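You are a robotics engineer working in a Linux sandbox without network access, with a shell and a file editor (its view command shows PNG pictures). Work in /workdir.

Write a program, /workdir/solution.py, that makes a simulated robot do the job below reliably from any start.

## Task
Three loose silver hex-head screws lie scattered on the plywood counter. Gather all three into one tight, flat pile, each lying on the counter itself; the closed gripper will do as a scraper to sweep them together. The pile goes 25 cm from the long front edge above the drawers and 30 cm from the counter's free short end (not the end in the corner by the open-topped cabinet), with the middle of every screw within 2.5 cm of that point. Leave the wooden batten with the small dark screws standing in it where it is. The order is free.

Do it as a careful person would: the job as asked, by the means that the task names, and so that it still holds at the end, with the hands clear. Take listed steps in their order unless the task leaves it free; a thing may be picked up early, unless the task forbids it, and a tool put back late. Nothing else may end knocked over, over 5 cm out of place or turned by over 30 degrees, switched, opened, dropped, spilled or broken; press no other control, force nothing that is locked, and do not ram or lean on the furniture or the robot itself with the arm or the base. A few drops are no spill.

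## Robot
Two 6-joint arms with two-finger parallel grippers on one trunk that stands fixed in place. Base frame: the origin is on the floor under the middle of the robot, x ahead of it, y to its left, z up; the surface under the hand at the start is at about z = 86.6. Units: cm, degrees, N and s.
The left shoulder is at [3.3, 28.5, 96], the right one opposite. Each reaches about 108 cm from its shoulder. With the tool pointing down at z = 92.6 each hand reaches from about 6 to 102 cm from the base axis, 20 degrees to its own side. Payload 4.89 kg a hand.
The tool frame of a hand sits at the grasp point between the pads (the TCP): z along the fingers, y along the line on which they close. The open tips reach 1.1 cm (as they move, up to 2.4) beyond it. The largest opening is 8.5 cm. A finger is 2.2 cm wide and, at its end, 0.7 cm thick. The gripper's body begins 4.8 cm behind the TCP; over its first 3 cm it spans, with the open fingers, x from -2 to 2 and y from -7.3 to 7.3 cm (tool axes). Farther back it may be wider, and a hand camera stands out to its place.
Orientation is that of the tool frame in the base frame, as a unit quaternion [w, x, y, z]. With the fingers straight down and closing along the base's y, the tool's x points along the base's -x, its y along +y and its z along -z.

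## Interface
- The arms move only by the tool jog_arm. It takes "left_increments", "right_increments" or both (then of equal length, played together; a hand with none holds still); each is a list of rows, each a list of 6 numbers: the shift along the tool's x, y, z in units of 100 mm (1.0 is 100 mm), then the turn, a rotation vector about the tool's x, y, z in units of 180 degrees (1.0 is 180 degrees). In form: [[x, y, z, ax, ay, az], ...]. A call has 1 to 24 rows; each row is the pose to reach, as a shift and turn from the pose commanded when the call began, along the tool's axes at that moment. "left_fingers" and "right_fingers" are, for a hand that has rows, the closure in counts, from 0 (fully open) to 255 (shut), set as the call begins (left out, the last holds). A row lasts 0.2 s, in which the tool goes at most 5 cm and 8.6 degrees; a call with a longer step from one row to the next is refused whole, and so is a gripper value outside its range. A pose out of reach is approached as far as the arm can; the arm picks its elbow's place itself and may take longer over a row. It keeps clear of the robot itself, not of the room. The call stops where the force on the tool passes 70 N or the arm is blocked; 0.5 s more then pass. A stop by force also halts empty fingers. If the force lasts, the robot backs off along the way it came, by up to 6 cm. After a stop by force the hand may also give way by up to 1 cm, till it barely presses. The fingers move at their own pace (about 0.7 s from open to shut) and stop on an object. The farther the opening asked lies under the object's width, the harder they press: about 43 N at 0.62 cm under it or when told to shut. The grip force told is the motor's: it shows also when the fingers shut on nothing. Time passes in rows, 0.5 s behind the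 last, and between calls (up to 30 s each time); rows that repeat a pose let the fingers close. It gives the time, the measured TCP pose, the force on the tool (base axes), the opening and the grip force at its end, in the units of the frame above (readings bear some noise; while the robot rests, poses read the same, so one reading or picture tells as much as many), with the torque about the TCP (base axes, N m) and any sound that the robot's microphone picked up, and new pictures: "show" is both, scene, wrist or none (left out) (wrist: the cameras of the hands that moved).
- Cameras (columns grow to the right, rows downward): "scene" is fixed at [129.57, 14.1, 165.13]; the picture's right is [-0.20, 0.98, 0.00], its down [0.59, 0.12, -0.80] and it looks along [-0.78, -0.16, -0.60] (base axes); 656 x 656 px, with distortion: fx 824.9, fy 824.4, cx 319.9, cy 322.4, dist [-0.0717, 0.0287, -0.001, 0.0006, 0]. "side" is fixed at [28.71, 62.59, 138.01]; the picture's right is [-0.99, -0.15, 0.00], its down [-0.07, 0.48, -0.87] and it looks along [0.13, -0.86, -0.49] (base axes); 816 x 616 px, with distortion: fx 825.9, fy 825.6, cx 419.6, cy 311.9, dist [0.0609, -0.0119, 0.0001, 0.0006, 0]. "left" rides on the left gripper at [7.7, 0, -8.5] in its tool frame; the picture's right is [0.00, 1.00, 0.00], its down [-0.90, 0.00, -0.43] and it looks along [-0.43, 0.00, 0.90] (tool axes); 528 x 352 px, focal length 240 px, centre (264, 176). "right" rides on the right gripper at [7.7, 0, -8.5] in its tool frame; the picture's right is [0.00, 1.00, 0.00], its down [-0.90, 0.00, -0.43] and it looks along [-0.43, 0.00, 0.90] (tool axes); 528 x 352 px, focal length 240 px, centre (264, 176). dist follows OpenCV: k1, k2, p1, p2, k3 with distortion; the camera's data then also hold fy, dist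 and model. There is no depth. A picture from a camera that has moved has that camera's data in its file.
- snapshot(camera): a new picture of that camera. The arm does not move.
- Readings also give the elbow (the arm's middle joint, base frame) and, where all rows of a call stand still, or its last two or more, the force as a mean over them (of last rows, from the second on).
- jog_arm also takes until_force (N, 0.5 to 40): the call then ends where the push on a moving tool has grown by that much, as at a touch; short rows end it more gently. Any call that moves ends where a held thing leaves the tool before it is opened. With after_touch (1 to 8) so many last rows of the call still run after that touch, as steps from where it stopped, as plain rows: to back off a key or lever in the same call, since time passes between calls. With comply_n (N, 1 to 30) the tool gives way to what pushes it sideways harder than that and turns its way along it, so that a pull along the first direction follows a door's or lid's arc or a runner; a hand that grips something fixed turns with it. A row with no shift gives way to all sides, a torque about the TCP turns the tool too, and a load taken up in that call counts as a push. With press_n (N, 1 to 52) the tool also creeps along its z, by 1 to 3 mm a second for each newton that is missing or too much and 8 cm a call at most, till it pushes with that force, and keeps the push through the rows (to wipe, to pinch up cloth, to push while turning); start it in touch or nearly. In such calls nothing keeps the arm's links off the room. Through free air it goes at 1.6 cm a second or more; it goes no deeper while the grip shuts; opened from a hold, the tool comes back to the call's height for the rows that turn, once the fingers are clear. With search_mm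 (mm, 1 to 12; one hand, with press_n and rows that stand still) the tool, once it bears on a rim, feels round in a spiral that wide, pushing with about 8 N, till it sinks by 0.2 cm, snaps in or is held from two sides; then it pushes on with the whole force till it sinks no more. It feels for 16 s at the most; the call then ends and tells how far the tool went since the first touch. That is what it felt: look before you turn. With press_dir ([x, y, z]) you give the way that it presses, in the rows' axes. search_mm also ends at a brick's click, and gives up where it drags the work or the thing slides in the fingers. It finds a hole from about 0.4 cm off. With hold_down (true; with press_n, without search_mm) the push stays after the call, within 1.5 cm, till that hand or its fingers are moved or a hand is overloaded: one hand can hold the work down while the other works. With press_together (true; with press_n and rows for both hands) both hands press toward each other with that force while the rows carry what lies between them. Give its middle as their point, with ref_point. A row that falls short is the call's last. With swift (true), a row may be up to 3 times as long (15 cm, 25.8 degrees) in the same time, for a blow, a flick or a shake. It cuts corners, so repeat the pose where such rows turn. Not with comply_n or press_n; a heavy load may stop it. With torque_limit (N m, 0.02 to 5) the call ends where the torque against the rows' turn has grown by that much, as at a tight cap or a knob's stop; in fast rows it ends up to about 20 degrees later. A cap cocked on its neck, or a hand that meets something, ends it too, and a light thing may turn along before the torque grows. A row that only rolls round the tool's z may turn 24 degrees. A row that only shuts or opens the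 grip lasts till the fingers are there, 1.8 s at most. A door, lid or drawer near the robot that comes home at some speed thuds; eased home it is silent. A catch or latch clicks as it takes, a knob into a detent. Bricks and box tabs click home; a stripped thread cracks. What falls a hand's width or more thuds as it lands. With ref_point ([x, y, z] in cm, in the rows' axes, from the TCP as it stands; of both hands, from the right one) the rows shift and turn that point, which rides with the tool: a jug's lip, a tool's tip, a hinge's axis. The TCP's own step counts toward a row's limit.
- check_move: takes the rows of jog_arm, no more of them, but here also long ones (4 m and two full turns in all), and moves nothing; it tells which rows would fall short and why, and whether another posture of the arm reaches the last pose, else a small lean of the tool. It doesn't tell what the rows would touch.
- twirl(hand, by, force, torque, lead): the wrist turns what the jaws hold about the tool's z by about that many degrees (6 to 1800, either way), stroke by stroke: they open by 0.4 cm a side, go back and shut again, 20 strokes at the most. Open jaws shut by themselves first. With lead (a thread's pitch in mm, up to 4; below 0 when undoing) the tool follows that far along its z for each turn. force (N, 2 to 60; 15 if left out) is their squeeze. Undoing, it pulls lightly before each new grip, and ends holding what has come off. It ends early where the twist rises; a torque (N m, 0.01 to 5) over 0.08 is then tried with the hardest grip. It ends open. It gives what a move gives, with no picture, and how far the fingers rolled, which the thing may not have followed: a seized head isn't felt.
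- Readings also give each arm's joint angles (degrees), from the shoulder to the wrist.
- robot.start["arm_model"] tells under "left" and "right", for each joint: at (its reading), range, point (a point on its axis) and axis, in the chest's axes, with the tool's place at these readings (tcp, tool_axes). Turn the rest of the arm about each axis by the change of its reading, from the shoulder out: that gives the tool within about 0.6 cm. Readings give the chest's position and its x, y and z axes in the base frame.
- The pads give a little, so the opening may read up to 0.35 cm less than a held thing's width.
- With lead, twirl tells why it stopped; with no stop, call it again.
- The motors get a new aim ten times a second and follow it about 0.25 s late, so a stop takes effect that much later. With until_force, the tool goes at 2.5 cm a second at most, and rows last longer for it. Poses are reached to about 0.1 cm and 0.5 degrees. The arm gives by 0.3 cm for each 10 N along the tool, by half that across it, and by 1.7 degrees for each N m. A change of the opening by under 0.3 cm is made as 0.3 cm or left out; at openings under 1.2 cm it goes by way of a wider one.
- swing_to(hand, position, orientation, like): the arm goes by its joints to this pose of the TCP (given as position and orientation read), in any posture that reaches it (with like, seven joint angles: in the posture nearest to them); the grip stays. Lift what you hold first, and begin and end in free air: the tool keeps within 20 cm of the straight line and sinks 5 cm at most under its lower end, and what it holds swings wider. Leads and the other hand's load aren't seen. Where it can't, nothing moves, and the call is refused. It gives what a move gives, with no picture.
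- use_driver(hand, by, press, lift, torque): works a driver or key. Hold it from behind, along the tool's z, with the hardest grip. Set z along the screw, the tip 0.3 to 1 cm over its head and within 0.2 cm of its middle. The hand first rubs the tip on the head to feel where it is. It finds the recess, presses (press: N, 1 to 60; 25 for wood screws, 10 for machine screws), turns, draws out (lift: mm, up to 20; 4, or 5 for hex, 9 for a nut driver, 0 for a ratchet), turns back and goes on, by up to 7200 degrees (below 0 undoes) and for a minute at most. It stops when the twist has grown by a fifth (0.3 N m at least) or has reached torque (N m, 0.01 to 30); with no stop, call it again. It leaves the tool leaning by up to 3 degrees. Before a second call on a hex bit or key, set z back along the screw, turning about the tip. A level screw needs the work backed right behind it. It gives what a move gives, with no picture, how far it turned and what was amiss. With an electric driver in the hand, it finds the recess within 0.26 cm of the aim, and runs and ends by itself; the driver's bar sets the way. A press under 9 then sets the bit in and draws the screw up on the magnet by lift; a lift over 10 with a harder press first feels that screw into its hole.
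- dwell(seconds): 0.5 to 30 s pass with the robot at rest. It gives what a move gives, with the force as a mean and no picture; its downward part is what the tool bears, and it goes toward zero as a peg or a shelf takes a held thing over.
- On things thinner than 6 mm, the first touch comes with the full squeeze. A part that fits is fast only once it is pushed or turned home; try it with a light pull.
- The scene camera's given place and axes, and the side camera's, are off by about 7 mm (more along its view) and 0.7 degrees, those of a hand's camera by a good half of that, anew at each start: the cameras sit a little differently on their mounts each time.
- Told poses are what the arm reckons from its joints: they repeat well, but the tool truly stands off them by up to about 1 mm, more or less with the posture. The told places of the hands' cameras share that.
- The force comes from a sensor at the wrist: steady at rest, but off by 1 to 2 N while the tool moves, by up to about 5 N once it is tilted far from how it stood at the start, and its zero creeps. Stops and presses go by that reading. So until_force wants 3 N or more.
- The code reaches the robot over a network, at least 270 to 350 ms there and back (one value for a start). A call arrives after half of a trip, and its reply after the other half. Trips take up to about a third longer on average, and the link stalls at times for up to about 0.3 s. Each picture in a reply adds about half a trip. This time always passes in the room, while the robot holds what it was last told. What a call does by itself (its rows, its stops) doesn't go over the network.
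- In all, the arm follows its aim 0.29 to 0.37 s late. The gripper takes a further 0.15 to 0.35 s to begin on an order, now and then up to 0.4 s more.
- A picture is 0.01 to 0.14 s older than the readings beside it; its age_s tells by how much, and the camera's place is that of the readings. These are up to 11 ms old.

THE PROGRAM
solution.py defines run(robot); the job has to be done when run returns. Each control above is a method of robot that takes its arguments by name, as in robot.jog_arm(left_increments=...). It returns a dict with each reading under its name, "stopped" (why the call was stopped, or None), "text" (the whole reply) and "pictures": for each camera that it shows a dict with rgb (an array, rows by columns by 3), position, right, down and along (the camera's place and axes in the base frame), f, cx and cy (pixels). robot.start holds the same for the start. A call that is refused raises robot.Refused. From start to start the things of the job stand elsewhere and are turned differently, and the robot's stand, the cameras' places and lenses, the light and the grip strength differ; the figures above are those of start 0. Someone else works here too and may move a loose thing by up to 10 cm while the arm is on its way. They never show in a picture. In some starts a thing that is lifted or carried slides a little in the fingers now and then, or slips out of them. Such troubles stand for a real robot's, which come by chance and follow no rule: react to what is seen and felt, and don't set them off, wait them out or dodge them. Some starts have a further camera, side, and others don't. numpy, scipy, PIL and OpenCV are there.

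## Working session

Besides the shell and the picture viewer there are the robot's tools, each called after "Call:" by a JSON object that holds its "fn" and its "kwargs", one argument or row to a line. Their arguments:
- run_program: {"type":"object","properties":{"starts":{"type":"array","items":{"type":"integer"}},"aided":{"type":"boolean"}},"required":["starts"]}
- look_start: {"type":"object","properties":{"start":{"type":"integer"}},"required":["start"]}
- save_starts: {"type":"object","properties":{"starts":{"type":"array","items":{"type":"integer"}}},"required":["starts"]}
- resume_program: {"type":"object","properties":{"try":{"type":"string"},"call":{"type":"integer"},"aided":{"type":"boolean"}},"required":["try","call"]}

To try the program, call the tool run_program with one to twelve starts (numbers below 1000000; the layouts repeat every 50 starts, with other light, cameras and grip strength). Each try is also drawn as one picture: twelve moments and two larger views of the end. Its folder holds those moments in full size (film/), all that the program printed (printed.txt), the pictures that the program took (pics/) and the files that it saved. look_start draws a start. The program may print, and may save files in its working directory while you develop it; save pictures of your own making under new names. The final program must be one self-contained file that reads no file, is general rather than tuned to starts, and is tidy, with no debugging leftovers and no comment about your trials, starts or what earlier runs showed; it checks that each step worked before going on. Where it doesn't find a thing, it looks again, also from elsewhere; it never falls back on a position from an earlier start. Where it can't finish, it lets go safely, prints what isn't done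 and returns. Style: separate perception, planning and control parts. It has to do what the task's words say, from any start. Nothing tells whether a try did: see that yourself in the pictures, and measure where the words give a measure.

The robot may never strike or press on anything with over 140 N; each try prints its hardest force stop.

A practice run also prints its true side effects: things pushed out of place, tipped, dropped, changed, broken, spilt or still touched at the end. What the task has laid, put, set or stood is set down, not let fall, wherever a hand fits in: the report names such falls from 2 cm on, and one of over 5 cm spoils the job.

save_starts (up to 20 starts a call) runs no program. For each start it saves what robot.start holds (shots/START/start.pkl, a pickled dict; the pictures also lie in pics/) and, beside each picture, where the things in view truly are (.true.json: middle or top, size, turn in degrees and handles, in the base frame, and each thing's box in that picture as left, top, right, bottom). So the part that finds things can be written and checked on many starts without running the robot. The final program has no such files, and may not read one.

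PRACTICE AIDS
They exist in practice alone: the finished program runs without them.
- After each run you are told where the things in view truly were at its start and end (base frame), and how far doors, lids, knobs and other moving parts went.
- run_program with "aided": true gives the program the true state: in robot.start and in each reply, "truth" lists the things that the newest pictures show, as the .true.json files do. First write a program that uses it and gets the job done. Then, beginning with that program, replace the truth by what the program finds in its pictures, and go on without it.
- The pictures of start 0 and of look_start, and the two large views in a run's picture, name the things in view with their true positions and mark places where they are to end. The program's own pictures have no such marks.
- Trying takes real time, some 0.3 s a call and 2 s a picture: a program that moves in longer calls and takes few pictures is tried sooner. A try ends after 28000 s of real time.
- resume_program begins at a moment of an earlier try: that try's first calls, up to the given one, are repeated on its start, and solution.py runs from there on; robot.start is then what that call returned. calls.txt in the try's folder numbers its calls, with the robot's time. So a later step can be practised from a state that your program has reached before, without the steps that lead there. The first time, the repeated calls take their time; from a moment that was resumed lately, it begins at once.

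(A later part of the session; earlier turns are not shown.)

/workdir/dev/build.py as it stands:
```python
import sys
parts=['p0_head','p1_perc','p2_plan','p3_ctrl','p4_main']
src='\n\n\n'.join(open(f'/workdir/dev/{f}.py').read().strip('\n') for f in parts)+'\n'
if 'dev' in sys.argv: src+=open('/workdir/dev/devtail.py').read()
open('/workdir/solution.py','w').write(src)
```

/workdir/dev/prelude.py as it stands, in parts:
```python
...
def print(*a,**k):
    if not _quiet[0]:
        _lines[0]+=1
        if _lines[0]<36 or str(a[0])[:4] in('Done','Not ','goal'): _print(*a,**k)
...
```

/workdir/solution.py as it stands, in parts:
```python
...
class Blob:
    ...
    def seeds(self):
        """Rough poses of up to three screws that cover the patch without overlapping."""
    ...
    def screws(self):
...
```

```bash
cd /workdir && sed -n 1,400p solution.py
```

```text
"""Sweep three loose hex-head screws into one flat pile on the counter.

The right hand does the job with its fingers shut.  Its camera finds the
counter's outline, the obstacles and the screws; the back of a finger then
steers each screw broadside along gentle arcs to its place in the pile, with a
fresh look after every stroke.

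Lengths are in cm and angles in radians.  Places on the counter are complex
numbers x + iy in the robot's base frame.
"""
import itertools
from dataclasses import dataclass

import cv2
import numpy as np
from scipy import ndimage
from scipy.optimize import least_squares, linear_sum_assignment
from scipy.spatial.transform import Rotation

# The job.
SCREW_COUNT = 3
FROM_FRONT = 25.0       # both from the counter's outline, its end panel included
FROM_END = 30.0
ALLOWED = 2.5           # from the goal to any screw's middle
ROUGH_LEVEL = 86.6      # the counter's height, until it has been felt

# The screws.
HALF_LENGTH = 3.0
HEAD_RADIUS = 0.78
SHANK_RADIUS = 0.47
AXIS_HEIGHT = 0.65
BALANCE = 0.35          # from a screw's middle toward its head, to where it balances

# The shut fingers.
TIP_REACH = 2.4         # from the TCP down to the finger tips
FINGER_BACK = 1.05      # from the TCP to the back of a finger
FINGER_RADIUS = 1.5


def unit(angle):
    return np.exp(1j * angle)


def wrap(angle, period=2 * np.pi):
    return (angle + period / 2) % period - period / 2


@dataclass
class Screw:
    middle: complex
    angle: float        # the direction from its tip to its head
    doubt: float = np.inf       # how far off the middle may be; a guess has no bound

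    @property
    def body(self):
        """Points along the screw's axis."""
        return self.middle + np.linspace(0.4 - HALF_LENGTH, HALF_LENGTH - 0.4, 7) * unit(self.angle)

    def distance(self, points):
        """How far the points are from the screw's axis."""
        local = (points - self.middle) * unit(-self.angle)
        return np.abs(local - np.clip(local.real, 0.4 - HALF_LENGTH, HALF_LENGTH - 0.4))


class Stuck(Exception):
    """The job cannot go on; the message says what is not done."""


# --------------------------------------------------------------------------
# Perception
# --------------------------------------------------------------------------

WOOD_CONTRAST = 0.32            # how much warmer wood looks than anything grey
DEEPEST_SHADOW = 1.6            # how much darker wood may look, as a logarithm
EDGE_STRENGTH = 0.021
SMALLEST_OBSTACLE = 8.5
COARSEST_GRAIN = 0.3            # cm a pixel at which a screw can still be made out
SHARP = 0.3                     # the doubt of a screw seen from close by
AXIS_SLOPE = 0.06               # a lying screw rises toward its head
# Head and shank as they show against the wood: centre, half length and radius.
SCREW_PARTS = ((2.73, 0.2, 0.62), (0.0, 2.85, 0.36))
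# Half the outline of the shut gripper in its own camera, in focal lengths from the centre.
GRIPPER_OUTLINE = np.array([(0.10, 0.05), (0.18, 0.10), (0.22, 0.27), (0.38, 0.27), (1.2, 0.75)])
MOUNT_SPREAD = np.array([0.4, 0.4, 0.4, 0.008, 0.008, 0.008])
MAP_CELL = 0.25
MAP_ORIGIN = -10 - 10j
MAP_SHAPE = (400, 360)


def grow(mask, radius):
    return cv2.distanceTransform((~mask).astype(np.uint8), cv2.DIST_L2, cv2.DIST_MASK_PRECISE) <= radius


def shrink(mask, radius):
    return ~grow(~mask, radius)


def patches(mask):
    """The connected parts of a mask, each as its pixels (column + i row)."""
    labels, _ = ndimage.label(mask, np.ones((3, 3)))
    return [columns + 1j * rows for rows, columns in ndimage.value_indices(labels, ignore_value=0).values()]


def mask_of(pixels, shape):
    mask = np.zeros(shape, bool)
    mask[pixels.imag.astype(int), pixels.real.astype(int)] = True
    return mask


def largest(mask):
    return mask_of(max(patches(mask), key=len, default=np.zeros(0, complex)), mask.shape)


def lookup(image, pixels):
    """An image's values at these pixels, 0 outside it."""
    pixels = np.asarray(pixels)
    values = ndimage.map_coordinates(image, [pixels.imag.ravel(), pixels.real.ravel()], output=float, order=1)
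    return values.reshape(pixels.shape)


def pixel_grid(shape):
    rows, columns = np.indices(shape)
    return columns + 1j * rows


class View:
    """A picture from the hand's camera, tied to the counter's plane."""

    def __init__(self, picture, level, mount):
        self.picture = picture
        self.focal, self.centre = picture["f"], complex(picture["cx"], picture["cy"])
        self.adjust(level, mount)
        rgb = self._undistorted()
        self.shape = rgb.shape[:2]
        self.grid = pixel_grid(self.shape)
        outline = np.r_[GRIPPER_OUTLINE, GRIPPER_OUTLINE[::-1] * (-1, 1)] * self.focal + (picture["cx"], picture["cy"])
        self.clear = cv2.fillPoly(np.ones(self.shape, np.uint8), [outline.astype(np.int32)], 0) > 0
        self.brightness = np.log(rgb.mean(2) + 15)
        red, green, blue = np.log(cv2.GaussianBlur(rgb, (0, 0), 0.7) + 15).transpose(2, 0, 1)
        self.warmth = (red + green) / 2 - blue
        wood_warmth = max(np.percentile(self.warmth[self.clear], 88) - 0.03, 0.25)
        self.wood = self.clear & (self.warmth > wood_warmth - WOOD_CONTRAST / 2)
        solid = grow(shrink(self.wood, 2), 2)
        self.top = solid & largest(grow(solid, 2.5 * self.focal / self.height))

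    def _undistorted(self):
        rgb = np.asarray(self.picture["rgb"], np.float32)
        if self.picture.get("dist") is None:
            return rgb
        ideal = np.array([[self.focal, 0, self.centre.real], [0, self.focal, self.centre.imag], [0, 0, 1]])
        lens = ideal.copy()
        lens[1, 1] = self.picture.get("fy", self.focal)
        return cv2.undistort(rgb, lens, np.array(self.picture["dist"], float), None, ideal)

    def adjust(self, level, mount):
        """Set the counter's level, and the camera's shift and turn on its mount."""
        axes = np.array([self.picture[name] for name in ("right", "down", "along")], float)
        position = np.asarray(self.picture["position"], float) + mount[:3] @ axes
        self.axes = Rotation.from_rotvec(mount[3:]).as_matrix().T @ axes
        self.foot, self.height = complex(*position[:2]), position[2] - level

    def rays(self, pixels):
        flat = (np.asarray(pixels) - self.centre) / self.focal
        return np.stack([flat.real, flat.imag, np.ones(flat.shape)], -1) @ self.axes

    def places(self, pixels, height=0.0):
        """Where the pixels' rays come down to that height over the counter."""
        x, y, z = np.moveaxis(self.rays(pixels), -1, 0)
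        return self.foot + (x + 1j * y) * (self.height - height) / np.maximum(-z, 0.05)

    def pixels(self, places, height=0.0):
        way = np.asarray(places) - self.foot
        way = np.stack([way.real, way.imag, np.full(way.shape, height - self.height)], -1)
        x, y, z = np.moveaxis(way @ self.axes.T, -1, 0)
        return self.centre + self.focal * (x + 1j * y) / np.maximum(z, 0.05)

    def grain(self, place):
        """The length on the counter that a pixel covers at that place."""
        return np.abs(self.places(self.pixels(place) + np.array([1, 1j])) - place).max()

    def doubt(self, place):
        """How far off a place measured in this view may be."""
        return 2 * self.grain(place) + 0.015 * abs(place - self.places(self.centre))

    def shows(self, screw, margin):
        """Whether the screw, with a margin round it, is wholly in the picture."""
        around = np.add.outer(np.linspace(-1, 1, 5) * (HALF_LENGTH + margin), [-1j * margin, 1j * margin])
        pixels = self.pixels(screw.middle + around * unit(screw.angle), AXIS_HEIGHT)
        return lookup(self.clear, pixels).min() > 0.5 and self.grain(screw.middle) < COARSEST_GRAIN - margin / 20

    def sharp_edges(self):
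        """The outlines of things; soft shadows and the wood's grain don't count."""
        fine, coarse = (ndimage.gaussian_filter(self.brightness, sigma, order=(0, 1))
                        + 1j * ndimage.gaussian_filter(self.brightness, sigma, order=(1, 0))
                        for sigma in (1.2, 3.0))
        return (np.abs(fine - coarse) > EDGE_STRENGTH) & (np.abs(fine) > np.abs(coarse))


@dataclass
class Corner:
    """Where the counter's front meets its free end."""
    place: complex
    direction: float    # along the free end, to the back
    span: float         # how much of the free end was seen


def find_corner(view):
    """The corner, from the outline of the wood, or None."""
    points = view.places(view.grid[view.top & grow(~view.top, 1) & shrink(view.clear, 3)])
    points = points[np.abs(points - view.foot) < 2 * view.height]
    if len(points) < 60:
        return None
    pixel = view.height / view.focal

    def on_end(direction):
        inward = (points * unit(-direction)).imag
        return inward < np.partition(inward, 10)[10] + 2.5 * pixel

    direction = max(np.radians(np.arange(-35, 35, 0.25)), key=lambda angle: on_end(angle).sum())
    for _ in range(2):
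        end = (points * unit(-direction))[on_end(direction)]
        if len(end) < 30:
            return None
        direction += np.polyfit(end.real, end.imag, 1)[0]
    local = points * unit(-direction)
    end = local[on_end(direction)]
    front = local[(np.abs(local.imag - np.median(end.imag) - 2.75) < 2.0)
                  & (np.abs(local.real - end.real.min()) < 1.5)]
    if len(front) < 10 or np.ptp(front.imag) < 3.0:
        return None
    corner = complex(np.median(front.real), np.median(end.imag)) - (1 + 1j) * pixel / 2
    return Corner(corner * unit(direction), direction, np.ptp(end.real))


class Blob:
    """A grey patch on the wood, to be explained by one or more screws."""

    def __init__(self, view, pixels, greyness):
        self.view, self.greyness = view, greyness
        rays = view.rays(pixels)
        self.rays = rays / np.linalg.norm(rays, axis=1, keepdims=True)
        self.places = view.places(pixels, AXIS_HEIGHT)
        self.blur = 2 * view.height / -rays[:, 2] / view.focal

    def silhouette(self, x, y, angle):
        """How much of each pixel a screw with that pose would cover."""
        axis = np.array([np.cos(angle), np.sin(angle), AXIS_SLOPE])
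        offset = np.array([self.view.foot.real - x, self.view.foot.imag - y, self.view.height - AXIS_HEIGHT])
        cos = self.rays @ axis
        sin = np.sqrt(np.maximum(1 - cos ** 2, 0.01))
        across = np.abs(self.rays @ np.cross(axis, offset)) / sin
        along = (offset @ axis - cos * (self.rays @ offset)) / sin ** 2
        outside = [np.maximum(across - radius, (np.abs(along - centre) - half) * sin
                              - np.sqrt(np.maximum(radius ** 2 - across ** 2, 0)) * np.abs(cos))
                   for centre, half, radius in SCREW_PARTS]
        return 0.5 - 0.5 * np.tanh(np.min(outside, 0) / self.blur)

    def cover(self, poses):
        return np.max([self.silhouette(*pose) for pose in np.reshape(poses, (-1, 3))], 0)

    def seeds(self):
        """Rough poses of up to three screws that cover the patch without overlapping."""
        stride = len(self.places) // 2000 + 1
        places, votes = self.places[::stride], 2 * self.greyness[::stride] - 0.8
        middle = np.average(self.places, weights=self.greyness)
        cell, peaks = 0.2, []
        bins = np.arange(-11, 11, cell)
        for angle in np.radians(np.arange(0, 180, 5)):
            local = (places - middle) * unit(-angle)
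            tally = np.histogram2d(local.real, local.imag, (bins, bins), weights=votes)[0]
            score = ndimage.uniform_filter(tally, (29, 4), mode="constant")
            for i, j in np.argwhere((score == ndimage.maximum_filter(score, (9, 5))) & (score > 1e-3)):
                peaks.append((score[i, j], Screw(middle + complex(bins[i] + cell / 2, bins[j]) * unit(angle), angle)))
        options = [screw for _, screw in sorted(peaks, key=lambda peak: -peak[0])[:80]]
        covers = np.array([np.zeros(len(places))] + [screw.distance(places) < 0.42 for screw in options])
        gain, overlap = covers @ votes, 1.5 * covers @ covers.T
        gain[1:] -= 0.35 * gain.max()
        total = gain[:, None, None] + gain[:, None] + gain - overlap[:, :, None] - overlap[:, None] - overlap
        chosen = [options[k - 1] for k in np.unravel_index(total.argmax(), total.shape) if k]
        return np.array([(screw.middle.real, screw.middle.imag, screw.angle) for screw in chosen])

    def bundle(self, angle, count):
        """Rough poses of screws that lie side by side, too close to be picked out singly."""
        middle = np.average(self.places, weights=self.greyness)
        places = middle + 2.4j * SHANK_RADIUS * (np.arange(count) - (count - 1) / 2) * unit(angle)
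        return np.c_[places.real, places.imag, np.full(count, angle)]

    def fit(self, poses):
        result = least_squares(lambda guess: self.cover(guess) - self.greyness, poses.ravel(),
                               x_scale=np.tile([0.1, 0.1, 0.04], len(poses)), ftol=1e-3, max_nfev=20)
        return result.cost, result.x.reshape(-1, 3)

    def screws(self):
        poses = self.seeds()
        if not len(poses):
            return []
        cost, poses = self.fit(poses)
        area = self.greyness.sum() / max(self.silhouette(*pose).sum() for pose in poses)
        count = min(len(poses) + (area > 1.1 * len(poses) + 1), SCREW_COUNT)
        for angle in poses[:, 2] if count > 1 else ():
            cost, poses = min((cost, poses), self.fit(self.bundle(angle, count)), key=lambda fit: fit[0])
        for k in range(len(poses)):
            turned = poses.copy()
            turned[k, 2] += np.pi
            cost, poses = min((cost, poses), self.fit(turned), key=lambda fit: fit[0])
        cover = self.cover(poses)
        if np.minimum(cover, self.greyness).sum() < 0.56 * np.maximum(cover, self.greyness).sum():
            return []
        return [Screw(complex(x, y), wrap(angle), self.view.doubt(complex(x, y))) for x, y, angle in poses]


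def find_screws(view):
    """The loose screws that lie wholly in the picture."""
    if not view.top.any():
        return []
    cm = view.focal / view.height
    ground = view.clear & ndimage.binary_fill_holes(shrink(grow(view.top, cm), cm + 1))
    weight = shrink(view.wood, 2).astype(np.float32)
    wood_warmth = (cv2.GaussianBlur(view.warmth * weight, (0, 0), 10)
                   / np.maximum(cv2.GaussianBlur(weight, (0, 0), 10), 1e-6))
    greyness = np.clip((wood_warmth - view.warmth) / WOOD_CONTRAST, 0, 1)
    grey = np.zeros(view.shape, bool)
    for pixels in patches(ground & (greyness > 0.5)):
        places = view.places(pixels)
        if 1.0 < np.abs(places - places.mean()).max() < 10.0 and view.grain(places.mean()) < COARSEST_GRAIN:
            grey |= mask_of(pixels, view.shape)
    surroundings = ~grow(grey, 2)
    lit_wood = view.wood & (view.brightness > np.median(view.brightness[view.top]) - DEEPEST_SHADOW)
    found = []
    for pixels in patches(grow(grey, 2 + 0.7 * cm) & view.clear):
        region = mask_of(pixels, view.shape)
        if lit_wood[region & surroundings].sum() > 0.75 * (region & surroundings).sum():
            found += [screw for screw in Blob(view, pixels, greyness[region]).screws()
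                      if lookup(region, view.pixels(screw.body, AXIS_HEIGHT)).min() > 0.5]
    return [screw for screw in found if view.shows(screw, 0.4)]


def revise(known, view):
    """The known screws brought up to date with a view, in their old order as far as possible."""
    seen = find_screws(view)
    gaps = np.abs(np.subtract.outer([screw.middle for screw in known], [screw.middle for screw in seen]))
    pairs = {old: new for old, new in zip(*linear_sum_assignment(np.minimum(gaps, 2.5))) if gaps[old, new] < 2.5}
    strays = [screw for new, screw in enumerate(seen) if new not in pairs.values()]
    screws = []
    for index, old in enumerate(known):
        if index in pairs:
            new = seen[pairs[index]]
            unmoved = abs(new.middle - old.middle) < 1.5 * new.doubt and abs(wrap(new.angle - old.angle, np.pi)) < 0.12
            screws.append(old if unmoved and new.doubt > max(old.doubt, SHARP) else new)
        elif not view.shows(old, 1.2):
            screws.append(old)
        elif strays:
            screws.append(strays.pop())
    return screws + strays


def calibrate(views, level):
    """The camera's shift and turn on its mount with which the views agree on the screws and the corner."""
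    marks = {}
    for view in views:
        corner = find_corner(view)
        sightings = [(screw.middle, AXIS_HEIGHT) for screw in find_screws(view)]
        for place, height in sightings + ([(corner.place, 0.0)] if corner else []):
            key = min(marks, key=lambda key: abs(key - place), default=place)
            marks.setdefault(key if abs(key - place) < 2.2 else place, []).append(
                (view, view.pixels(place, height), height, 0.03 + 0.15 * view.grain(place)))

    def misfit(mount):
        for view in views:
            view.adjust(level, mount)
        misses = [np.zeros(0, complex)]
        for sightings in marks.values():
            places = np.array([view.places(pixel, height) for view, pixel, height, _ in sightings])
            spreads = np.array([sighting[-1] for sighting in sightings])
            misses.append((places - np.average(places, weights=spreads ** -2)) / spreads)
        return np.r_[np.concatenate(misses).view(float), mount / MOUNT_SPREAD]

    mount = least_squares(misfit, np.zeros(6), x_scale=MOUNT_SPREAD, loss="soft_l1", f_scale=1.5).x
    misfit(mount)
    return mount


def signed_distance(free):
    """How far each cell of the map lies within the free ones; below 0 outside them."""
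    return MAP_CELL * (ndimage.distance_transform_edt(free) - ndimage.distance_transform_edt(~free))


class Counter:
    """The counter's top.  Its own measures are (from the front) + i (from the free end)."""

    def __init__(self, views, rough_corner):
        sightings = [(find_corner(view), view) for view in views]
        sightings = [(corner, view) for corner, view in sightings if corner and abs(corner.place - rough_corner) < 3.0]
        if not sightings:
            raise Stuck("the counter's corner was not found")
        self.corner = np.average([corner.place for corner, _ in sightings],
                                 weights=[view.doubt(corner.place) ** -2 for corner, view in sightings])
        self.direction = np.average([corner.direction for corner, _ in sightings],
                                    weights=[corner.span ** 3 for corner, _ in sightings])
        self.goal = self.place(FROM_FRONT + 1j * FROM_END)
```

```bash
cd /workdir && sed -n 400,780p solution.py
```

```text
        self.goal = self.place(FROM_FRONT + 1j * FROM_END)
        self.depth = self.open_room = self.tall_room = None

    def place(self, measures):
        return self.corner + measures * unit(self.direction)

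    def measures(self, places):
        return (np.asarray(places) - self.corner) * unit(-self.direction)

    def chart(self, views):
        """Map the bare wood round the goal; what no view shows counts as taken."""
        cells = MAP_ORIGIN + MAP_CELL * pixel_grid(MAP_SHAPE)
        places = self.place(cells)
        seen, taken, screws = np.zeros((3, *MAP_SHAPE), bool)
        for view in views:
            for screw in find_screws(view):
                screws |= screw.distance(places) < 1.8
        for view in views:
            pixels = view.pixels(places)
            visible = (lookup(shrink(view.clear, 4), pixels) > 0.5) & (np.abs(places - view.foot) < 1.2 * view.height)
            marked = visible & ~screws & (lookup(view.sharp_edges() | ~view.wood, pixels) > 0.4)
            for patch in patches(marked):
                if np.hypot(np.ptp(patch.real), np.ptp(patch.imag)) * MAP_CELL > SMALLEST_OBSTACLE:
                    taken |= mask_of(patch, MAP_SHAPE)
            seen |= visible
        free = largest(grow(shrink(seen & ~taken, 4.5 / MAP_CELL), 4.5 / MAP_CELL))
        self.open_room = signed_distance(free)
        if self.room(self.goal) < 5.0:
            raise Stuck("the place for the pile is not free")
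        across = cells[free & (np.abs(cells.imag - FROM_END) < 10)].real
        along = cells[free & (np.abs(cells.real - FROM_FRONT) < 10)].imag
        self.depth = across.max()
        self.tall_room = signed_distance(free | (cells.real < across.min() + 1.5) | (cells.imag < along.min() + 1.5))

    def _cells(self, places):
        return (self.measures(places) - MAP_ORIGIN) / MAP_CELL

    def room(self, places):
        """The distance to the nearest rim or obstacle."""
        return lookup(self.open_room, self._cells(places))

    def finger_room(self, places):
        """The same, but for the front and the free end, over which a finger may pass."""
        return lookup(self.tall_room, self._cells(places))

    def hand_room(self, places, ahead):
        """The gap between the back wall and the hand, whose fingers close along that direction."""
        return self.depth - self.measures(places).real - 5 - 2.5 * np.abs((ahead * unit(-self.direction)).real)

    def camera_room(self, places, yaws):
        """The gap between the back wall and the hand's camera."""
        return self.depth - self.measures(places - 9 * unit(yaws)).real - 3


# --------------------------------------------------------------------------
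# Planning
# --------------------------------------------------------------------------
# Pushed broadside, a screw moves like a small car: straight on or along an
# arc, never sideways.  It turns when the finger bears off its balance point.

SPACING = 1.45                  # between neighbours in the pile
TURN_RADII = (7.0, 9.0, 13.0)
LEVER_TO_HEAD = 11.7            # finger offset for each unit of curvature, by the side turned to
LEVER_TO_TIP = 7.5
LEAD_IN = 3.0                   # straight run into the pile
RUN_UP = 1.0                    # gap behind the screw where the finger comes down
CONTACT = FINGER_BACK + SHANK_RADIUS
STROKE_STEP = 0.5
LONGEST_STROKE = 11.0
WIDEST_TURN = np.radians(80)
EXTRA_STROKE_COST = 9.0
SHOVE_COST = 40.0               # for coming from the side of the pile that is taken, shoving it along
NO_ROUTE = 500.0
SURE = ALLOWED - 0.6            # near enough to the goal, given the errors of measuring


@dataclass
class Paths:
    """Paths of a screw's middle, one a row, made of pieces of constant curvature."""
    start: np.ndarray
    heading: np.ndarray
    lengths: np.ndarray
    bends: np.ndarray

    def __getitem__(self, rows):
        return Paths(self.start[rows], self.heading[rows], self.lengths[rows], self.bends[rows])

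    @property
    def total(self):
        return self.lengths.sum(1)

    @property
    def effort(self):
        return self.total + 15 * (self.lengths * self.bends ** 2).sum(1)

    def at(self, along):
        """Places and headings at these distances (paths by samples) along the paths."""
        begins = np.cumsum(self.lengths, 1) - self.lengths
        done = np.clip(along[:, :, None] - begins[:, None], 0, self.lengths[:, None])
        turns = done * self.bends[:, None]
        mean = self.heading[:, None, None] + np.cumsum(turns, 2) - turns / 2
        chords = done * np.sinc(turns / (2 * np.pi)) * unit(mean)
        return self.start[:, None] + chords.sum(2), self.heading[:, None] + turns.sum(2)


@dataclass
class Route:
    cost: float
    path: Paths         # what is to be pushed next
    arrives: bool       # whether that path ends in the slot


@dataclass
class Stroke:
    """The finger's way over the counter, and where it should leave the screw."""
    places: np.ndarray
    headings: np.ndarray
    outcome: Screw


@dataclass
class Move:
    """What it takes to get a screw into a slot."""
    cost: float
    index: int
    stroke: Stroke      # the first one; None if there is no route


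def combinations(*choices):
    return [grid.ravel() for grid in np.meshgrid(*choices, indexing="ij")]


def join(start, heading, end, end_heading, radius, first, second, lead):
    """Arc, straight, arc and lead-in between poses; first and second are the arcs' senses."""
    between = (end + (1j * second * radius - lead) * unit(end_heading)
               - start - 1j * first * radius * unit(heading))
    across = (second - first) * radius
    square = np.abs(between) ** 2 - across ** 2
    straight = np.sqrt(np.maximum(square, 0))
    course = np.angle(between) - np.arctan2(across, straight)
    turn_in = first * (course - heading) % (2 * np.pi)
    turn_out = second * (end_heading - course) % (2 * np.pi)
    lengths = np.stack([radius * turn_in, straight, radius * turn_out, lead], 1)
    bends = np.stack([first / radius, 0 * radius, second / radius, 0 * radius], 1)
    return Paths(start, heading, lengths, bends), (square >= 0) & (turn_in + turn_out < 4.5)


def shortfall_cost(clearance, wanted):
    """A cost for each sample that grows as the clearance shrinks, and forbids a collision."""
    return np.where(clearance < 0, np.inf, np.maximum(wanted - clearance, 0) ** 2)


def crowding(paths, counter, others, pile=()):
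    """What each path costs for passing near things.  It may end against the pile."""
    along = paths.total[:, None] * np.linspace(0, 1, 32)
    middle, heading = paths.at(along)
    ahead = unit(heading)
    body = middle[..., None] + 1j * ahead[..., None] * np.linspace(-2.4, 2.4, 5)
    finger = middle - CONTACT * ahead
    finger[:, 0] -= RUN_UP * ahead[:, 0]

    def leaving(clearance):
        return clearance - np.minimum(clearance[:, :1] - 0.3, 0)

    cost = shortfall_cost(leaving(counter.room(body).min(2) - HEAD_RADIUS - 0.4), 2.0)
    cost += shortfall_cost(counter.finger_room(finger) - FINGER_RADIUS - 0.4, 2.5)
    cost += shortfall_cost(counter.hand_room(finger, ahead), 2.0)
    docking = along > paths.total[:, None] - LEAD_IN
    for other, piled in [(o, False) for o in others] + [(o, True) for o in pile]:
        passing = shortfall_cost(leaving(other.distance(body).min(2) - 2 * HEAD_RADIUS), 1.5)
        brushing = shortfall_cost(other.distance(finger) - FINGER_RADIUS - HEAD_RADIUS, 0.6)
        cost += np.where(docking & piled, 0, passing) + np.where(docking & piled & (along > 0), 0, brushing)
    return cost.mean(1) * (paths.total + 2)


def cheapest(paths, costs, counter, others, pile):
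    """Cost and row of the best path, crowding included."""
    order = np.argsort(costs)
    best = (np.inf, None)
    for begin in range(0, min(len(order), 1500), 50):
        rows = order[begin:begin + 50]
        if costs[rows[0]] >= best[0]:
            break
        totals = costs[rows] + crowding(paths[rows], counter, others, pile)
        if totals.min() < best[0]:
            best = (totals.min(), rows[totals.argmin()])
    return best


def direct_route(screw, slot, arrivals, counter, others, pile):
    """The best way into the slot with the finger staying on one side of the screw."""
    side, arrival, aside, askew, lead, radius, first, second = combinations(
        (-1, 1), arrivals, np.linspace(-0.75, 0.75, 7), np.radians([-10, -5, 0, 5, 10]),
        (0.0, LEAD_IN / 2, LEAD_IN), TURN_RADII, (-1, 1), (-1, 1))
    paths, valid = join(np.full(len(side), screw.middle), screw.angle + side * np.pi / 2,
                        slot + 1j * aside * unit(arrival), arrival + askew,
                        radius, first, second, lead)
    # Slack is kept for later corrections: using it up costs more the farther off the slot is.
    slack_used = ((aside / 0.3) ** 2 + (askew / 0.07) ** 2 + (2.0 if pile else 1.0) * (LEAD_IN - lead)
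                  + 0.15 * (radius == TURN_RADII[0]) * np.minimum(paths.lengths[:, 2], 8))
    costs = paths.effort + slack_used * (0.2 + paths.total / 8)
    cost, row = cheapest(paths, np.where(valid, costs, np.inf), counter, others, pile)
    return Route(cost, None if row is None else paths[[row]], True)


def shunting_route(screw, slot, arrivals, counter, others, pile):
    """The best way into the slot that begins with a stroke to turn the screw or make room."""
    side, bend, length = combinations(
        (-1, 1), np.linspace(-1, 1, 5) / TURN_RADII[0], (2.5, 4.5, 6.5, 8.5, 11.0, 14.0))
    shunts = Paths(np.full(len(side), screw.middle), screw.angle + side * np.pi / 2,
                   length[:, None], bend[:, None])
    shunt_costs = EXTRA_STROKE_COST + shunts.effort + crowding(shunts, counter, [*others, *pile])
    ends, headings = shunts.at(length[:, None])
    shunt, reverse, arrival, radius, first, second = combinations(
        np.arange(len(side)), (0, np.pi), arrivals, TURN_RADII[1:], (-1, 1), (-1, 1))
    paths, valid = join(ends[shunt, 0], headings[shunt, 0] + reverse, slot, arrival,
                        radius, first, second, np.full(len(shunt), LEAD_IN))
    costs = np.where(valid, shunt_costs[shunt] + paths.effort, np.inf)
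    cost, row = cheapest(paths, costs, counter, others, pile)
    return Route(cost, None if row is None else shunts[[shunt[row]]], False)


def best_route(*problem):
    return min(direct_route(*problem), shunting_route(*problem), key=lambda route: route.cost)


def broadside_stroke(screw, route):
    """The next stroke of a route; a long one stops short of the slot for another look."""
    path = route.path
    length = path.total[0]
    if route.arrives and length > LEAD_IN + 3.5:
        length -= LEAD_IN + 1.5
    length /= np.ceil(length / min(LONGEST_STROKE, WIDEST_TURN * TURN_RADII[0] + 1))
    along = np.linspace(0, length, int(np.ceil(length / STROKE_STEP)) + 1)
    middle, heading = (values[0] for values in path.at(along[None]))
    bend = ndimage.uniform_filter1d(np.gradient(heading, along), 3, mode="nearest")
    head_side = np.sign(np.sin(screw.angle - heading[0]))
    lever = np.where(head_side * bend > 0, LEVER_TO_HEAD, LEVER_TO_TIP)
    toward_head = np.minimum(BALANCE - head_side * lever * bend, 1.3)
    finger = middle + (1j * head_side * toward_head - CONTACT) * unit(heading)
    return Stroke(np.r_[finger[0] - RUN_UP * unit(heading[0]), finger], np.r_[heading[0], heading],
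                  Screw(middle[-1], screw.angle + heading[-1] - heading[0]))


def brushes(finger_places, screws):
    return any(screw.distance(finger_places).min() < FINGER_BACK + HEAD_RADIUS for screw in screws)


def straight_stroke(screw, heading, length, counter, others):
    """A straight push on the screw's side or end, begun where the finger has room."""
    ahead = unit(heading)
    toward_head = np.cos(heading - screw.angle)
    if abs(toward_head) > 0.7:
        touch = screw.middle - np.sign(toward_head) * HALF_LENGTH * unit(screw.angle) - FINGER_BACK * ahead
        # The finger is wider than a screw, so it keeps to one side to miss a neighbour.
        touch = next((place for place in touch + 1j * ahead * np.array([0, 0.8, -0.8])
                      if not brushes(np.linspace(place, place + length * ahead, 8), others)), touch)
    else:
        touch = screw.middle + BALANCE * unit(screw.angle) - CONTACT * ahead
    for run_up in np.arange(RUN_UP, 7.0, 0.5):
        begin = touch - run_up * ahead
        if all(other.distance(begin) > FINGER_RADIUS + HEAD_RADIUS for other in others):
            break
    else:
        return None
    count = int(np.ceil((run_up + length) / STROKE_STEP)) + 1
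    places = np.linspace(begin, touch + length * ahead, count)
    outcome = Screw(screw.middle + length * ahead, screw.angle)
    least_room = min(counter.room(screw.body).min() - 0.2, HEAD_RADIUS + 0.4)
    if (counter.finger_room(places).min() < 0.5
            or counter.hand_room(places, ahead).min() < 0
            or counter.room(outcome.body).min() < least_room):
        return None
    return Stroke(places, np.full(count, heading), outcome)


def confinement(screw, counter, others):
    """How much a screw is hemmed in, in the pile's way or far from it."""
    gaps = [counter.room(screw.body), np.abs(screw.body - counter.goal) / 2]
    gaps += [other.distance(screw.body) for other in others]
    return np.exp(-np.array(gaps) / 3).mean(1).sum() + 0.005 * abs(screw.middle - counter.goal)


def freeing_stroke(screws, loose, counter):
    """The screw and straight push that best get one of the loose screws into the open."""
    options = []
    for index, degrees, length in itertools.product(loose, (0, 90, 180, 270, -20, 20, 160, 200), (2.5, 4.0, 6.0)):
        screw, others = screws[index], screws[:index] + screws[index + 1:]
        stroke = straight_stroke(screw, screw.angle + np.radians(degrees), length, counter, others)
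        if stroke is None:
            continue
        swept = np.linspace(screw.body, stroke.outcome.body, 7)[1:]
        collides = (brushes(stroke.places, others)
                    or any(other.distance(swept).min() < 1.6 * SHANK_RADIUS for other in others))
        gain = confinement(screw, counter, others) - confinement(stroke.outcome, counter, others)
        options.append((gain - 0.5 * collides - 0.15 * bool(degrees % 90), index, stroke))
    if not options:
        raise Stuck("a screw lies where the fingers cannot get behind it")
    return max(options, key=lambda option: option[0])[1:]


def lie_flat(screws):
    """Whether no screw lies across another."""
    return all(one.distance(other.body).min() > SHANK_RADIUS for one, other in itertools.permutations(screws, 2))


class Planner:
    """Builds the pile: one screw on the goal, then one against either side of it."""

    def __init__(self, counter):
        self.counter = counter
        self.layout = None

    def reconsider(self):
        self.layout = None

    def next_stroke(self, screws):
        """The screw to push and its stroke, or None when the pile is complete."""
        goal = self.counter.goal
        if all(abs(screw.middle - goal) < SURE for screw in screws):
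            return None if lie_flat(screws) else freeing_stroke(screws, range(len(screws)), self.counter)
        core, *rest = sorted(range(len(screws)), key=lambda k: abs(screws[k].middle - goal))
        flanks = [k for k in rest if abs(screws[k].middle - goal) < 3.0]
        normal = screws[core].angle + np.pi / 2
        off = (screws[core].middle - goal) * unit(-normal)
        if abs(off.real) > (1.2 if flanks else 0.4) or abs(off.imag) > 0.9:
            return self._place_core(screws, core, normal, bool(flanks))
        return self._place_flanks(screws, rest, normal, {core, *flanks})

    def _place_core(self, screws, nearest, normal, flanked):
        goal = self.counter.goal
        if flanked or abs(screws[nearest].middle - goal) < 2.0:
            self.layout = (nearest, normal)
        elif self.layout is None:
            self.layout = self._choose_layout(screws)
        core, normal = self.layout
        move = self._move(screws, core, goal, [normal, normal + np.pi], [])
        return self._feasible(screws, move, range(len(screws)))

    def _place_flanks(self, screws, rest, normal, pile):
        first, second = ([self._move(screws, k, self.counter.goal - SPACING * unit(arrival), [arrival], pile - {k})
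                          for arrival in (normal, normal + np.pi)] for k in rest)
        options = []
        for a, b in itertools.product(range(2), repeat=2):
            moves = sorted((move for move in (first[a], second[b]) if move), key=lambda move: move.cost)
            options.append((SHOVE_COST * (a == b) + sum(min(move.cost, NO_ROUTE) for move in moves), moves))
        _, moves = min(options, key=lambda option: option[0])
        return self._feasible(screws, moves[0], [move.index for move in moves])

    def _choose_layout(self, screws):
        """The screw to begin with and the pile's direction that make for the least pushing."""
        goal, options = self.counter.goal, []
        for normal in np.radians(np.arange(0, 180, 15)):
            pile = [Screw(goal, normal + np.pi / 2)]
            arrivals = [normal, normal + np.pi]
            flank = [[best_route(screw, goal - SPACING * unit(arrival), [arrival],
                                 self.counter, [], pile).cost for arrival in arrivals]
                     for screw in screws]
            for core, screw in enumerate(screws):
                a, b = (k for k in range(len(screws)) if k != core)
                cost = best_route(screw, goal, arrivals, self.counter, [screws[a], screws[b]], []).cost
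                flanks = np.minimum([[flank[a][0], flank[b][1]], [flank[a][1], flank[b][0]]], 0.4 * NO_ROUTE)
                options.append((min(cost, NO_ROUTE) + flanks.sum(1).min(), core, normal))
        return min(options)[1:]

    def _move(self, screws, index, slot, arrivals, pile):
        """The move toward the slot, or None if the screw is in it."""
        screw = screws[index]
        neighbours = [other for k, other in enumerate(screws) if k != index]
        normal = arrivals[0] + wrap(screw.angle + np.pi / 2 - arrivals[0], np.pi)
        way = (slot - screw.middle) * unit(-normal)
        parallel = abs(normal - arrivals[0]) < np.radians(25)
        if parallel and (-0.9 if pile else -1.6) < way.real < 1.6 and abs(way.imag) < 3.5:
            if abs(way.imag) > (0.9 if abs(screw.middle - self.counter.goal) < SURE else 0.3):
                heading, length = normal + np.sign(way.imag) * np.pi / 2, abs(way.imag)
            elif way.real > 0.25 or (not pile and way.real < -0.25):
                heading, length = normal + np.pi * (way.real < 0), abs(way.real)
            else:
                return None
            stroke = straight_stroke(screw, heading, length, self.counter, neighbours)
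            if stroke is not None:
```

```bash
cd /workdir && sed -n 780,1100p solution.py
```

```text
            if stroke is not None:
                return Move(length, index, stroke)
        route = best_route(screw, slot, arrivals, self.counter,
                           [other for k, other in enumerate(screws) if k != index and k not in pile],
                           [screws[k] for k in pile])
        return Move(route.cost, index, None if route.path is None else broadside_stroke(screw, route))

    def _feasible(self, screws, move, loose):
        """The move's screw and stroke or, if it has no route, a push that makes room."""
        if move.stroke is not None:
            return move.index, move.stroke
        self.reconsider()
        return freeing_stroke(screws, loose, self.counter)


# --------------------------------------------------------------------------
# Control
# --------------------------------------------------------------------------

HOVER = 9.0                     # the tips' height over the counter between strokes
SKIM = 0.05                     # and during them
YAW_RANGE = np.radians([-112, 168])
POINTING_DOWN = Rotation.from_euler("y", np.pi)
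MAX_ROWS = 24
CAMERA_PITCH = np.radians(25)
CAMERA_BEHIND, CAMERA_ABOVE = 3.4, 11.0     # from the TCP, when the camera looks straight down


class Hand:
    """Moves one hand through poses (x, y, z, yaw, tilt), turned from pointing straight down."""

    def __init__(self, robot, side):
        self.robot, self.side = robot, side
        self.reading = robot.start
        self.pose = np.zeros(5)
        self._note_pose()

    @property
    def position(self):
        return np.array(self.reading[self.side + "_position"], float)

    @property
    def rotation(self):
        w, x, y, z = self.reading[self.side + "_orientation"]
        return Rotation.from_quat([x, y, z, w])

    def _note_pose(self):
        yaw, tilt, _ = (self.rotation * POINTING_DOWN.inv()).as_euler("ZYX")
        self.pose = np.r_[self.position, self.pose[3] + wrap(yaw - self.pose[3]), tilt]

    def follow(self, poses, picture=False, fingers=None, **options):
        """Play the poses, one a row.  Returns False if the hand stopped or fell short."""
        poses = list(poses)
        while poses:
            chunk, poses = np.array(poses[:MAX_ROWS]), poses[MAX_ROWS:]
            back = self.rotation.inv()
            turns = back * Rotation.from_euler("ZY", chunk[:, 3:]) * POINTING_DOWN
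            rows = np.c_[back.apply(chunk[:, :3] - self.position) / 10, turns.as_rotvec() / np.pi]
            order = {self.side + "_increments": rows.tolist(), **options}
            if fingers is not None:
                order[self.side + "_fingers"] = fingers
            if picture and not poses:
                order["show"] = "wrist"
            self.reading = self.robot.jog_arm(**order)
            self._note_pose()
            miss = self.pose - chunk[-1]
            if self.reading["stopped"] or np.linalg.norm(miss[:3]) > 0.8 or np.abs(miss[3:]).max() > 0.025:
                return False
        return True

    def line(self, end, begin=None, step=4.0):
        """Rows that lead straight to a pose."""
        begin = self.pose if begin is None else begin
        change = np.asarray(end, float) - begin
        count = max(np.linalg.norm(change[:3]) / step, np.linalg.norm(change[3:]) / np.radians(7), 1)
        return list(np.linspace(begin, end, int(np.ceil(count)) + 1)[1:])

    def move(self, pose, **options):
        return self.follow(self.line(pose), **options)

    def photograph(self, pose):
        """Go to the pose, come to rest and take a picture."""
        rows = self.line(pose)
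        self.follow(rows + rows[-1:] * 2, picture=True)
        pictures = self.reading.get("pictures") or {}
        if self.side not in pictures:
            pictures = self.robot.snapshot(camera=self.side)["pictures"]
        return pictures[self.side]


class Scraper(Hand):
    """The hand that works on the counter with its fingers shut."""

    def __init__(self, robot, side):
        super().__init__(robot, side)
        self.level = ROUGH_LEVEL

    def over(self, place, height, yaw):
        """The pose with the tips at that height over a place on the counter."""
        return np.array([place.real, place.imag, self.level + TIP_REACH + height, yaw, 0.0])

    def looking_down(self, place, height, yaw):
        """The pose with the camera looking straight down on a place from that height."""
        tcp = place + CAMERA_BEHIND * unit(yaw)
        return np.array([tcp.real, tcp.imag, self.level + height - CAMERA_ABOVE, yaw, CAMERA_PITCH])

    @property
    def height(self):
        return self.pose[2] - TIP_REACH - self.level

    def shut(self):
        for _ in range(2):
            self.follow([self.pose] * 6, fingers=255)
            if self.reading[self.side + "_width"] < 0.3:
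                return
        raise Stuck("the gripper does not shut")

    def rise(self, height=HOVER):
        if self.height < height - 0.5:
            self.move(self.pose + [0, 0, height - self.height, 0, 0])

    def touch_down(self, depth):
        """Lower the tips, at most to that depth under the counter's level, till they touch."""
        near, deepest = (self.pose + [0, 0, height - self.height, 0, 0] for height in (depth + 0.2, -depth))
        rows = self.line(near, step=1.2) + self.line(deepest, near, step=0.1)
        self.follow(rows, until_force=4)
        return bool(self.reading["stopped"])

    def feel_level(self, place):
        """Measure the counter's height at a free place."""
        self.move(self.over(place, HOVER, self.pose[3]))
        touched = self.touch_down(2.0)
        if touched and abs(self.height) < 2.5:
            self.level += self.height
        else:
            touched = False
        self.rise()
        return touched

    def yaws_for(self, stroke, counter):
        """The wrist's yaw along a stroke: either finger's back can lead."""
        options = [stroke.headings + np.pi / 2 + half * np.pi for half in range(-6, 6)]

        def cost(yaws):
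            beyond = max(YAW_RANGE[0] - yaws.min(), yaws.max() - YAW_RANGE[1], 0)
            cramped = max(-counter.camera_room(stroke.places, yaws).min(), 0)
            return 100 * beyond + 10 * cramped + abs(yaws[0] - self.pose[3])
        return min(options, key=cost)

    def sweep(self, stroke, counter):
        """Come down behind the screw, push it and lift off.  Returns whether all of it went through."""
        yaws = self.yaws_for(stroke, counter)
        if not self.move(self.over(stroke.places[0], HOVER, yaws[0])):
            return False
        touched = self.touch_down(0.5)
        if touched and self.height > 0.35:
            self.rise()
            return False
        height = self.height + SKIM if touched else 0.15
        way = [self.over(place, height, yaw) for place, yaw in zip(stroke.places, yaws)]
        rows = self.line(way[0]) + self.line(way[1], way[0], step=STROKE_STEP + 0.01) + way[2:]
        finished = self.follow(rows, until_force=15)
        back = -0.5 * unit(stroke.headings[0] + self.pose[3] - yaws[0])
        clear = self.pose + [back.real, back.imag, 0.1, 0, 0]
        lifted = clear + [0, 0, HOVER - self.height, 0, 0]
        self.follow(self.line(clear, step=0.3) + self.line(lifted, clear, step=2.5))
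        return finished


# --------------------------------------------------------------------------
# The job
# --------------------------------------------------------------------------

PARKED = (42.0, 55.0, 118.0, 0.0, 0.0)      # the left hand, out of the right one's way
SURVEY_HEIGHT = 42.0
SEARCH_PLACES = (42 - 10j, 42 - 28j, 50 + 5j, 52 - 20j)
# Places in the counter's measures, and the hand's yaw in degrees.
SURVEY = ((28 + 25j, 90), (28 + 26j, -90), (28 + 44j, -90))
WIDER_SURVEY = ((20 + 35j, 0), (30 + 45j, 90), (30 + 30j, 150), (18 + 15j, 0), (18 + 55j, 0))
# Offsets of the hand from a screw, and its yaw in degrees.
CALIBRATION_LOOKS = ((0, -90), (8j, -30), (-8j, 30), (0, 90))
LOOK_AHEAD = 3.0                # keeps a screw clear of the fingers in the picture
MAX_STEPS = 70
MAX_BLOCKED = 6


class Job:
    def __init__(self, robot):
        self.spare_hand = Hand(robot, "left")
        self.hand = Scraper(robot, "right")
        self.mount = np.zeros(6)
        self.counter = self.view = None
        self.screws = []

    def do(self):
        self.park_spare_hand()
        self.hand.shut()
        self.measure()
        self.gather()

    def park_spare_hand(self):
        for _ in range(2):
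            self.spare_hand.move(PARKED)
            if np.linalg.norm(self.spare_hand.position - PARKED[:3]) < 10:
                return
        raise Stuck("the left hand could not be moved out of the way")

    def see(self, pose):
        self.view = View(self.hand.photograph(pose), self.hand.level, self.mount)
        self.screws = revise(self.screws, self.view)
        return self.view

    def see_from_above(self, measures, degrees):
        self.hand.rise(15)
        yaw = self.counter.direction + np.radians(degrees)
        return self.see(self.hand.looking_down(self.counter.place(measures), SURVEY_HEIGHT, yaw))

    def see_closely(self, place, yaw, height=HOVER):
        place = place + LOOK_AHEAD * unit(yaw)
        gap = min(self.counter.hand_room(place, 1j * unit(yaw)), self.counter.camera_room(place, yaw))
        place += min(gap - 2.0, 0) * unit(self.counter.direction)
        return self.see(self.hand.over(place, height, yaw))

    def find_all_screws(self):
        """Look from further places till the number of screws is right."""
        views = []
        for measures, degrees in 2 * (SURVEY + WIDER_SURVEY):
            if len(self.screws) == SCREW_COUNT:
                return views
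            views.append(self.see_from_above(measures, degrees))
        raise Stuck(f"{len(self.screws)} loose screws were seen instead of {SCREW_COUNT}")

    def find_counter(self):
        """Find the counter's corner from above, and confirm it from close by."""
        for place in SEARCH_PLACES:
            far = self.see(self.hand.looking_down(place, SURVEY_HEIGHT, 0.0))
            rough = find_corner(far)
            if rough is None:
                continue
            near = self.see(self.hand.looking_down(rough.place + (7 + 7j) * unit(rough.direction), 27.0, 0.0))
            corner = find_corner(near)
            if corner is not None and abs(corner.place - rough.place) < 3.0:
                self.counter = Counter([far, near], corner.place)
                return far, near
        raise Stuck("the counter's front corner at its free end was not found")

    def feel_counter(self):
        """Touch the counter at a bare place near the goal."""
        places = self.counter.goal + np.add.outer(np.arange(-8, 9, 4), 1j * np.arange(-8, 9, 4)).ravel()
        room = np.min([self.counter.room(places)] + [screw.distance(places) for screw in self.screws], 0)
        for place in places[np.argsort(np.abs(places - self.counter.goal) / 10 - np.minimum(room, 8))[:3]]:
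            if self.hand.feel_level(place):
                return
        raise Stuck("the counter was not felt where it should be")

    def measure(self):
        """Find the counter, its obstacles and the screws, and correct the camera's mount."""
        far, near = self.find_counter()
        survey = [far] + [self.see_from_above(*viewpoint) for viewpoint in SURVEY]
        survey += self.find_all_screws()
        self.counter.chart(survey)
        self.feel_counter()
        middle = min((screw.middle for screw in self.screws), key=lambda place: abs(place - self.counter.goal))
        close = [self.see_closely(middle + offset * unit(yaw), yaw)
                 for offset, degrees in CALIBRATION_LOOKS for yaw in [np.radians(degrees)]]
        self.mount = calibrate([*survey, near, *close], self.hand.level)
        self.counter = Counter([*survey, near], self.counter.corner)
        self.counter.chart(survey)
        self.screws = []
        for view in survey + close:
            self.screws = revise(self.screws, view)

    def gather(self):
        """Push and look till the pile is complete and a second look bears that out."""
        planner, blocked, checked = Planner(self.counter), 0, False
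        for _ in range(MAX_STEPS):
            if self.find_all_screws():
                planner.reconsider()
            step = planner.next_stroke(self.screws)
            if step is None:
                if checked and all(screw.doubt <= SHARP for screw in self.screws):
                    return
                yaw = self.hand.pose[3]
                self.see_closely(self.counter.goal, yaw - np.copysign(np.pi / 2, yaw))
                checked = True
                continue
            index, stroke = step
            screw, checked = self.screws[index], False
            if screw.doubt > SHARP or not self.view.shows(screw, 0.4):
                self.see_closely(screw.middle, self.hand.yaws_for(stroke, self.counter)[0])
            else:
                blocked += not self.hand.sweep(stroke, self.counter)
                if blocked > MAX_BLOCKED:
                    raise Stuck("the fingers were stopped again and again")
                screw = self.screws[index] = stroke.outcome
                self.see_closely(screw.middle, self.hand.pose[3])
            if all(abs(other.middle - screw.middle) > 3.5 for other in self.screws):
                planner.reconsider()
        raise Stuck("the pile did not come together")

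    def report(self):
        if self.counter is None or not self.screws:
            return "no screw has been moved"
        return "the screws lie %s cm from the goal" % ", ".join(
            "%.1f" % abs(screw.middle - self.counter.goal) for screw in self.screws)


def run(robot):
    job = Job(robot)
    try:
        job.do()
        print(f"Done: {job.report()}.")
    except (Stuck, robot.Refused) as trouble:
        print(f"Not done: {trouble}; {job.report()}.")
    try:
        job.hand.rise(22)
    except robot.Refused as trouble:
        print(f"The hand could not be lifted: {trouble}")
```

```bash
cd /workdir && python3 - <<'E'
import glob
for f in glob.glob('dev/p[0-4]_*.py'):
    s=open(f).read(); t=s
    t=t.replace('return "no screw has been moved"','return "the screws\' places are not known"')
    t=t.replace('    def screws(self):\n        poses = self.seeds()','    def screws(self):\n        """The screws that best explain the patch; none if it looks like something else."""\n        poses = self.seeds()')
    if t!=s: open(f,'w').write(t); print('edited',f)
E
python3 dev/build.py && diff dev/sol_017.py solution.py; python3 -c "import ast;ast.parse(open('solution.py').read());print('ok')"; cp solution.py dev/sol_018.py
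```

```text
edited dev/p1_perc.py
edited dev/p4_main.py
293a294
>         """The screws that best explain the patch; none if it looks like something else."""
1082c1083
<             return "no screw has been moved"
---
>             return "the screws' places are not known"
ok
```

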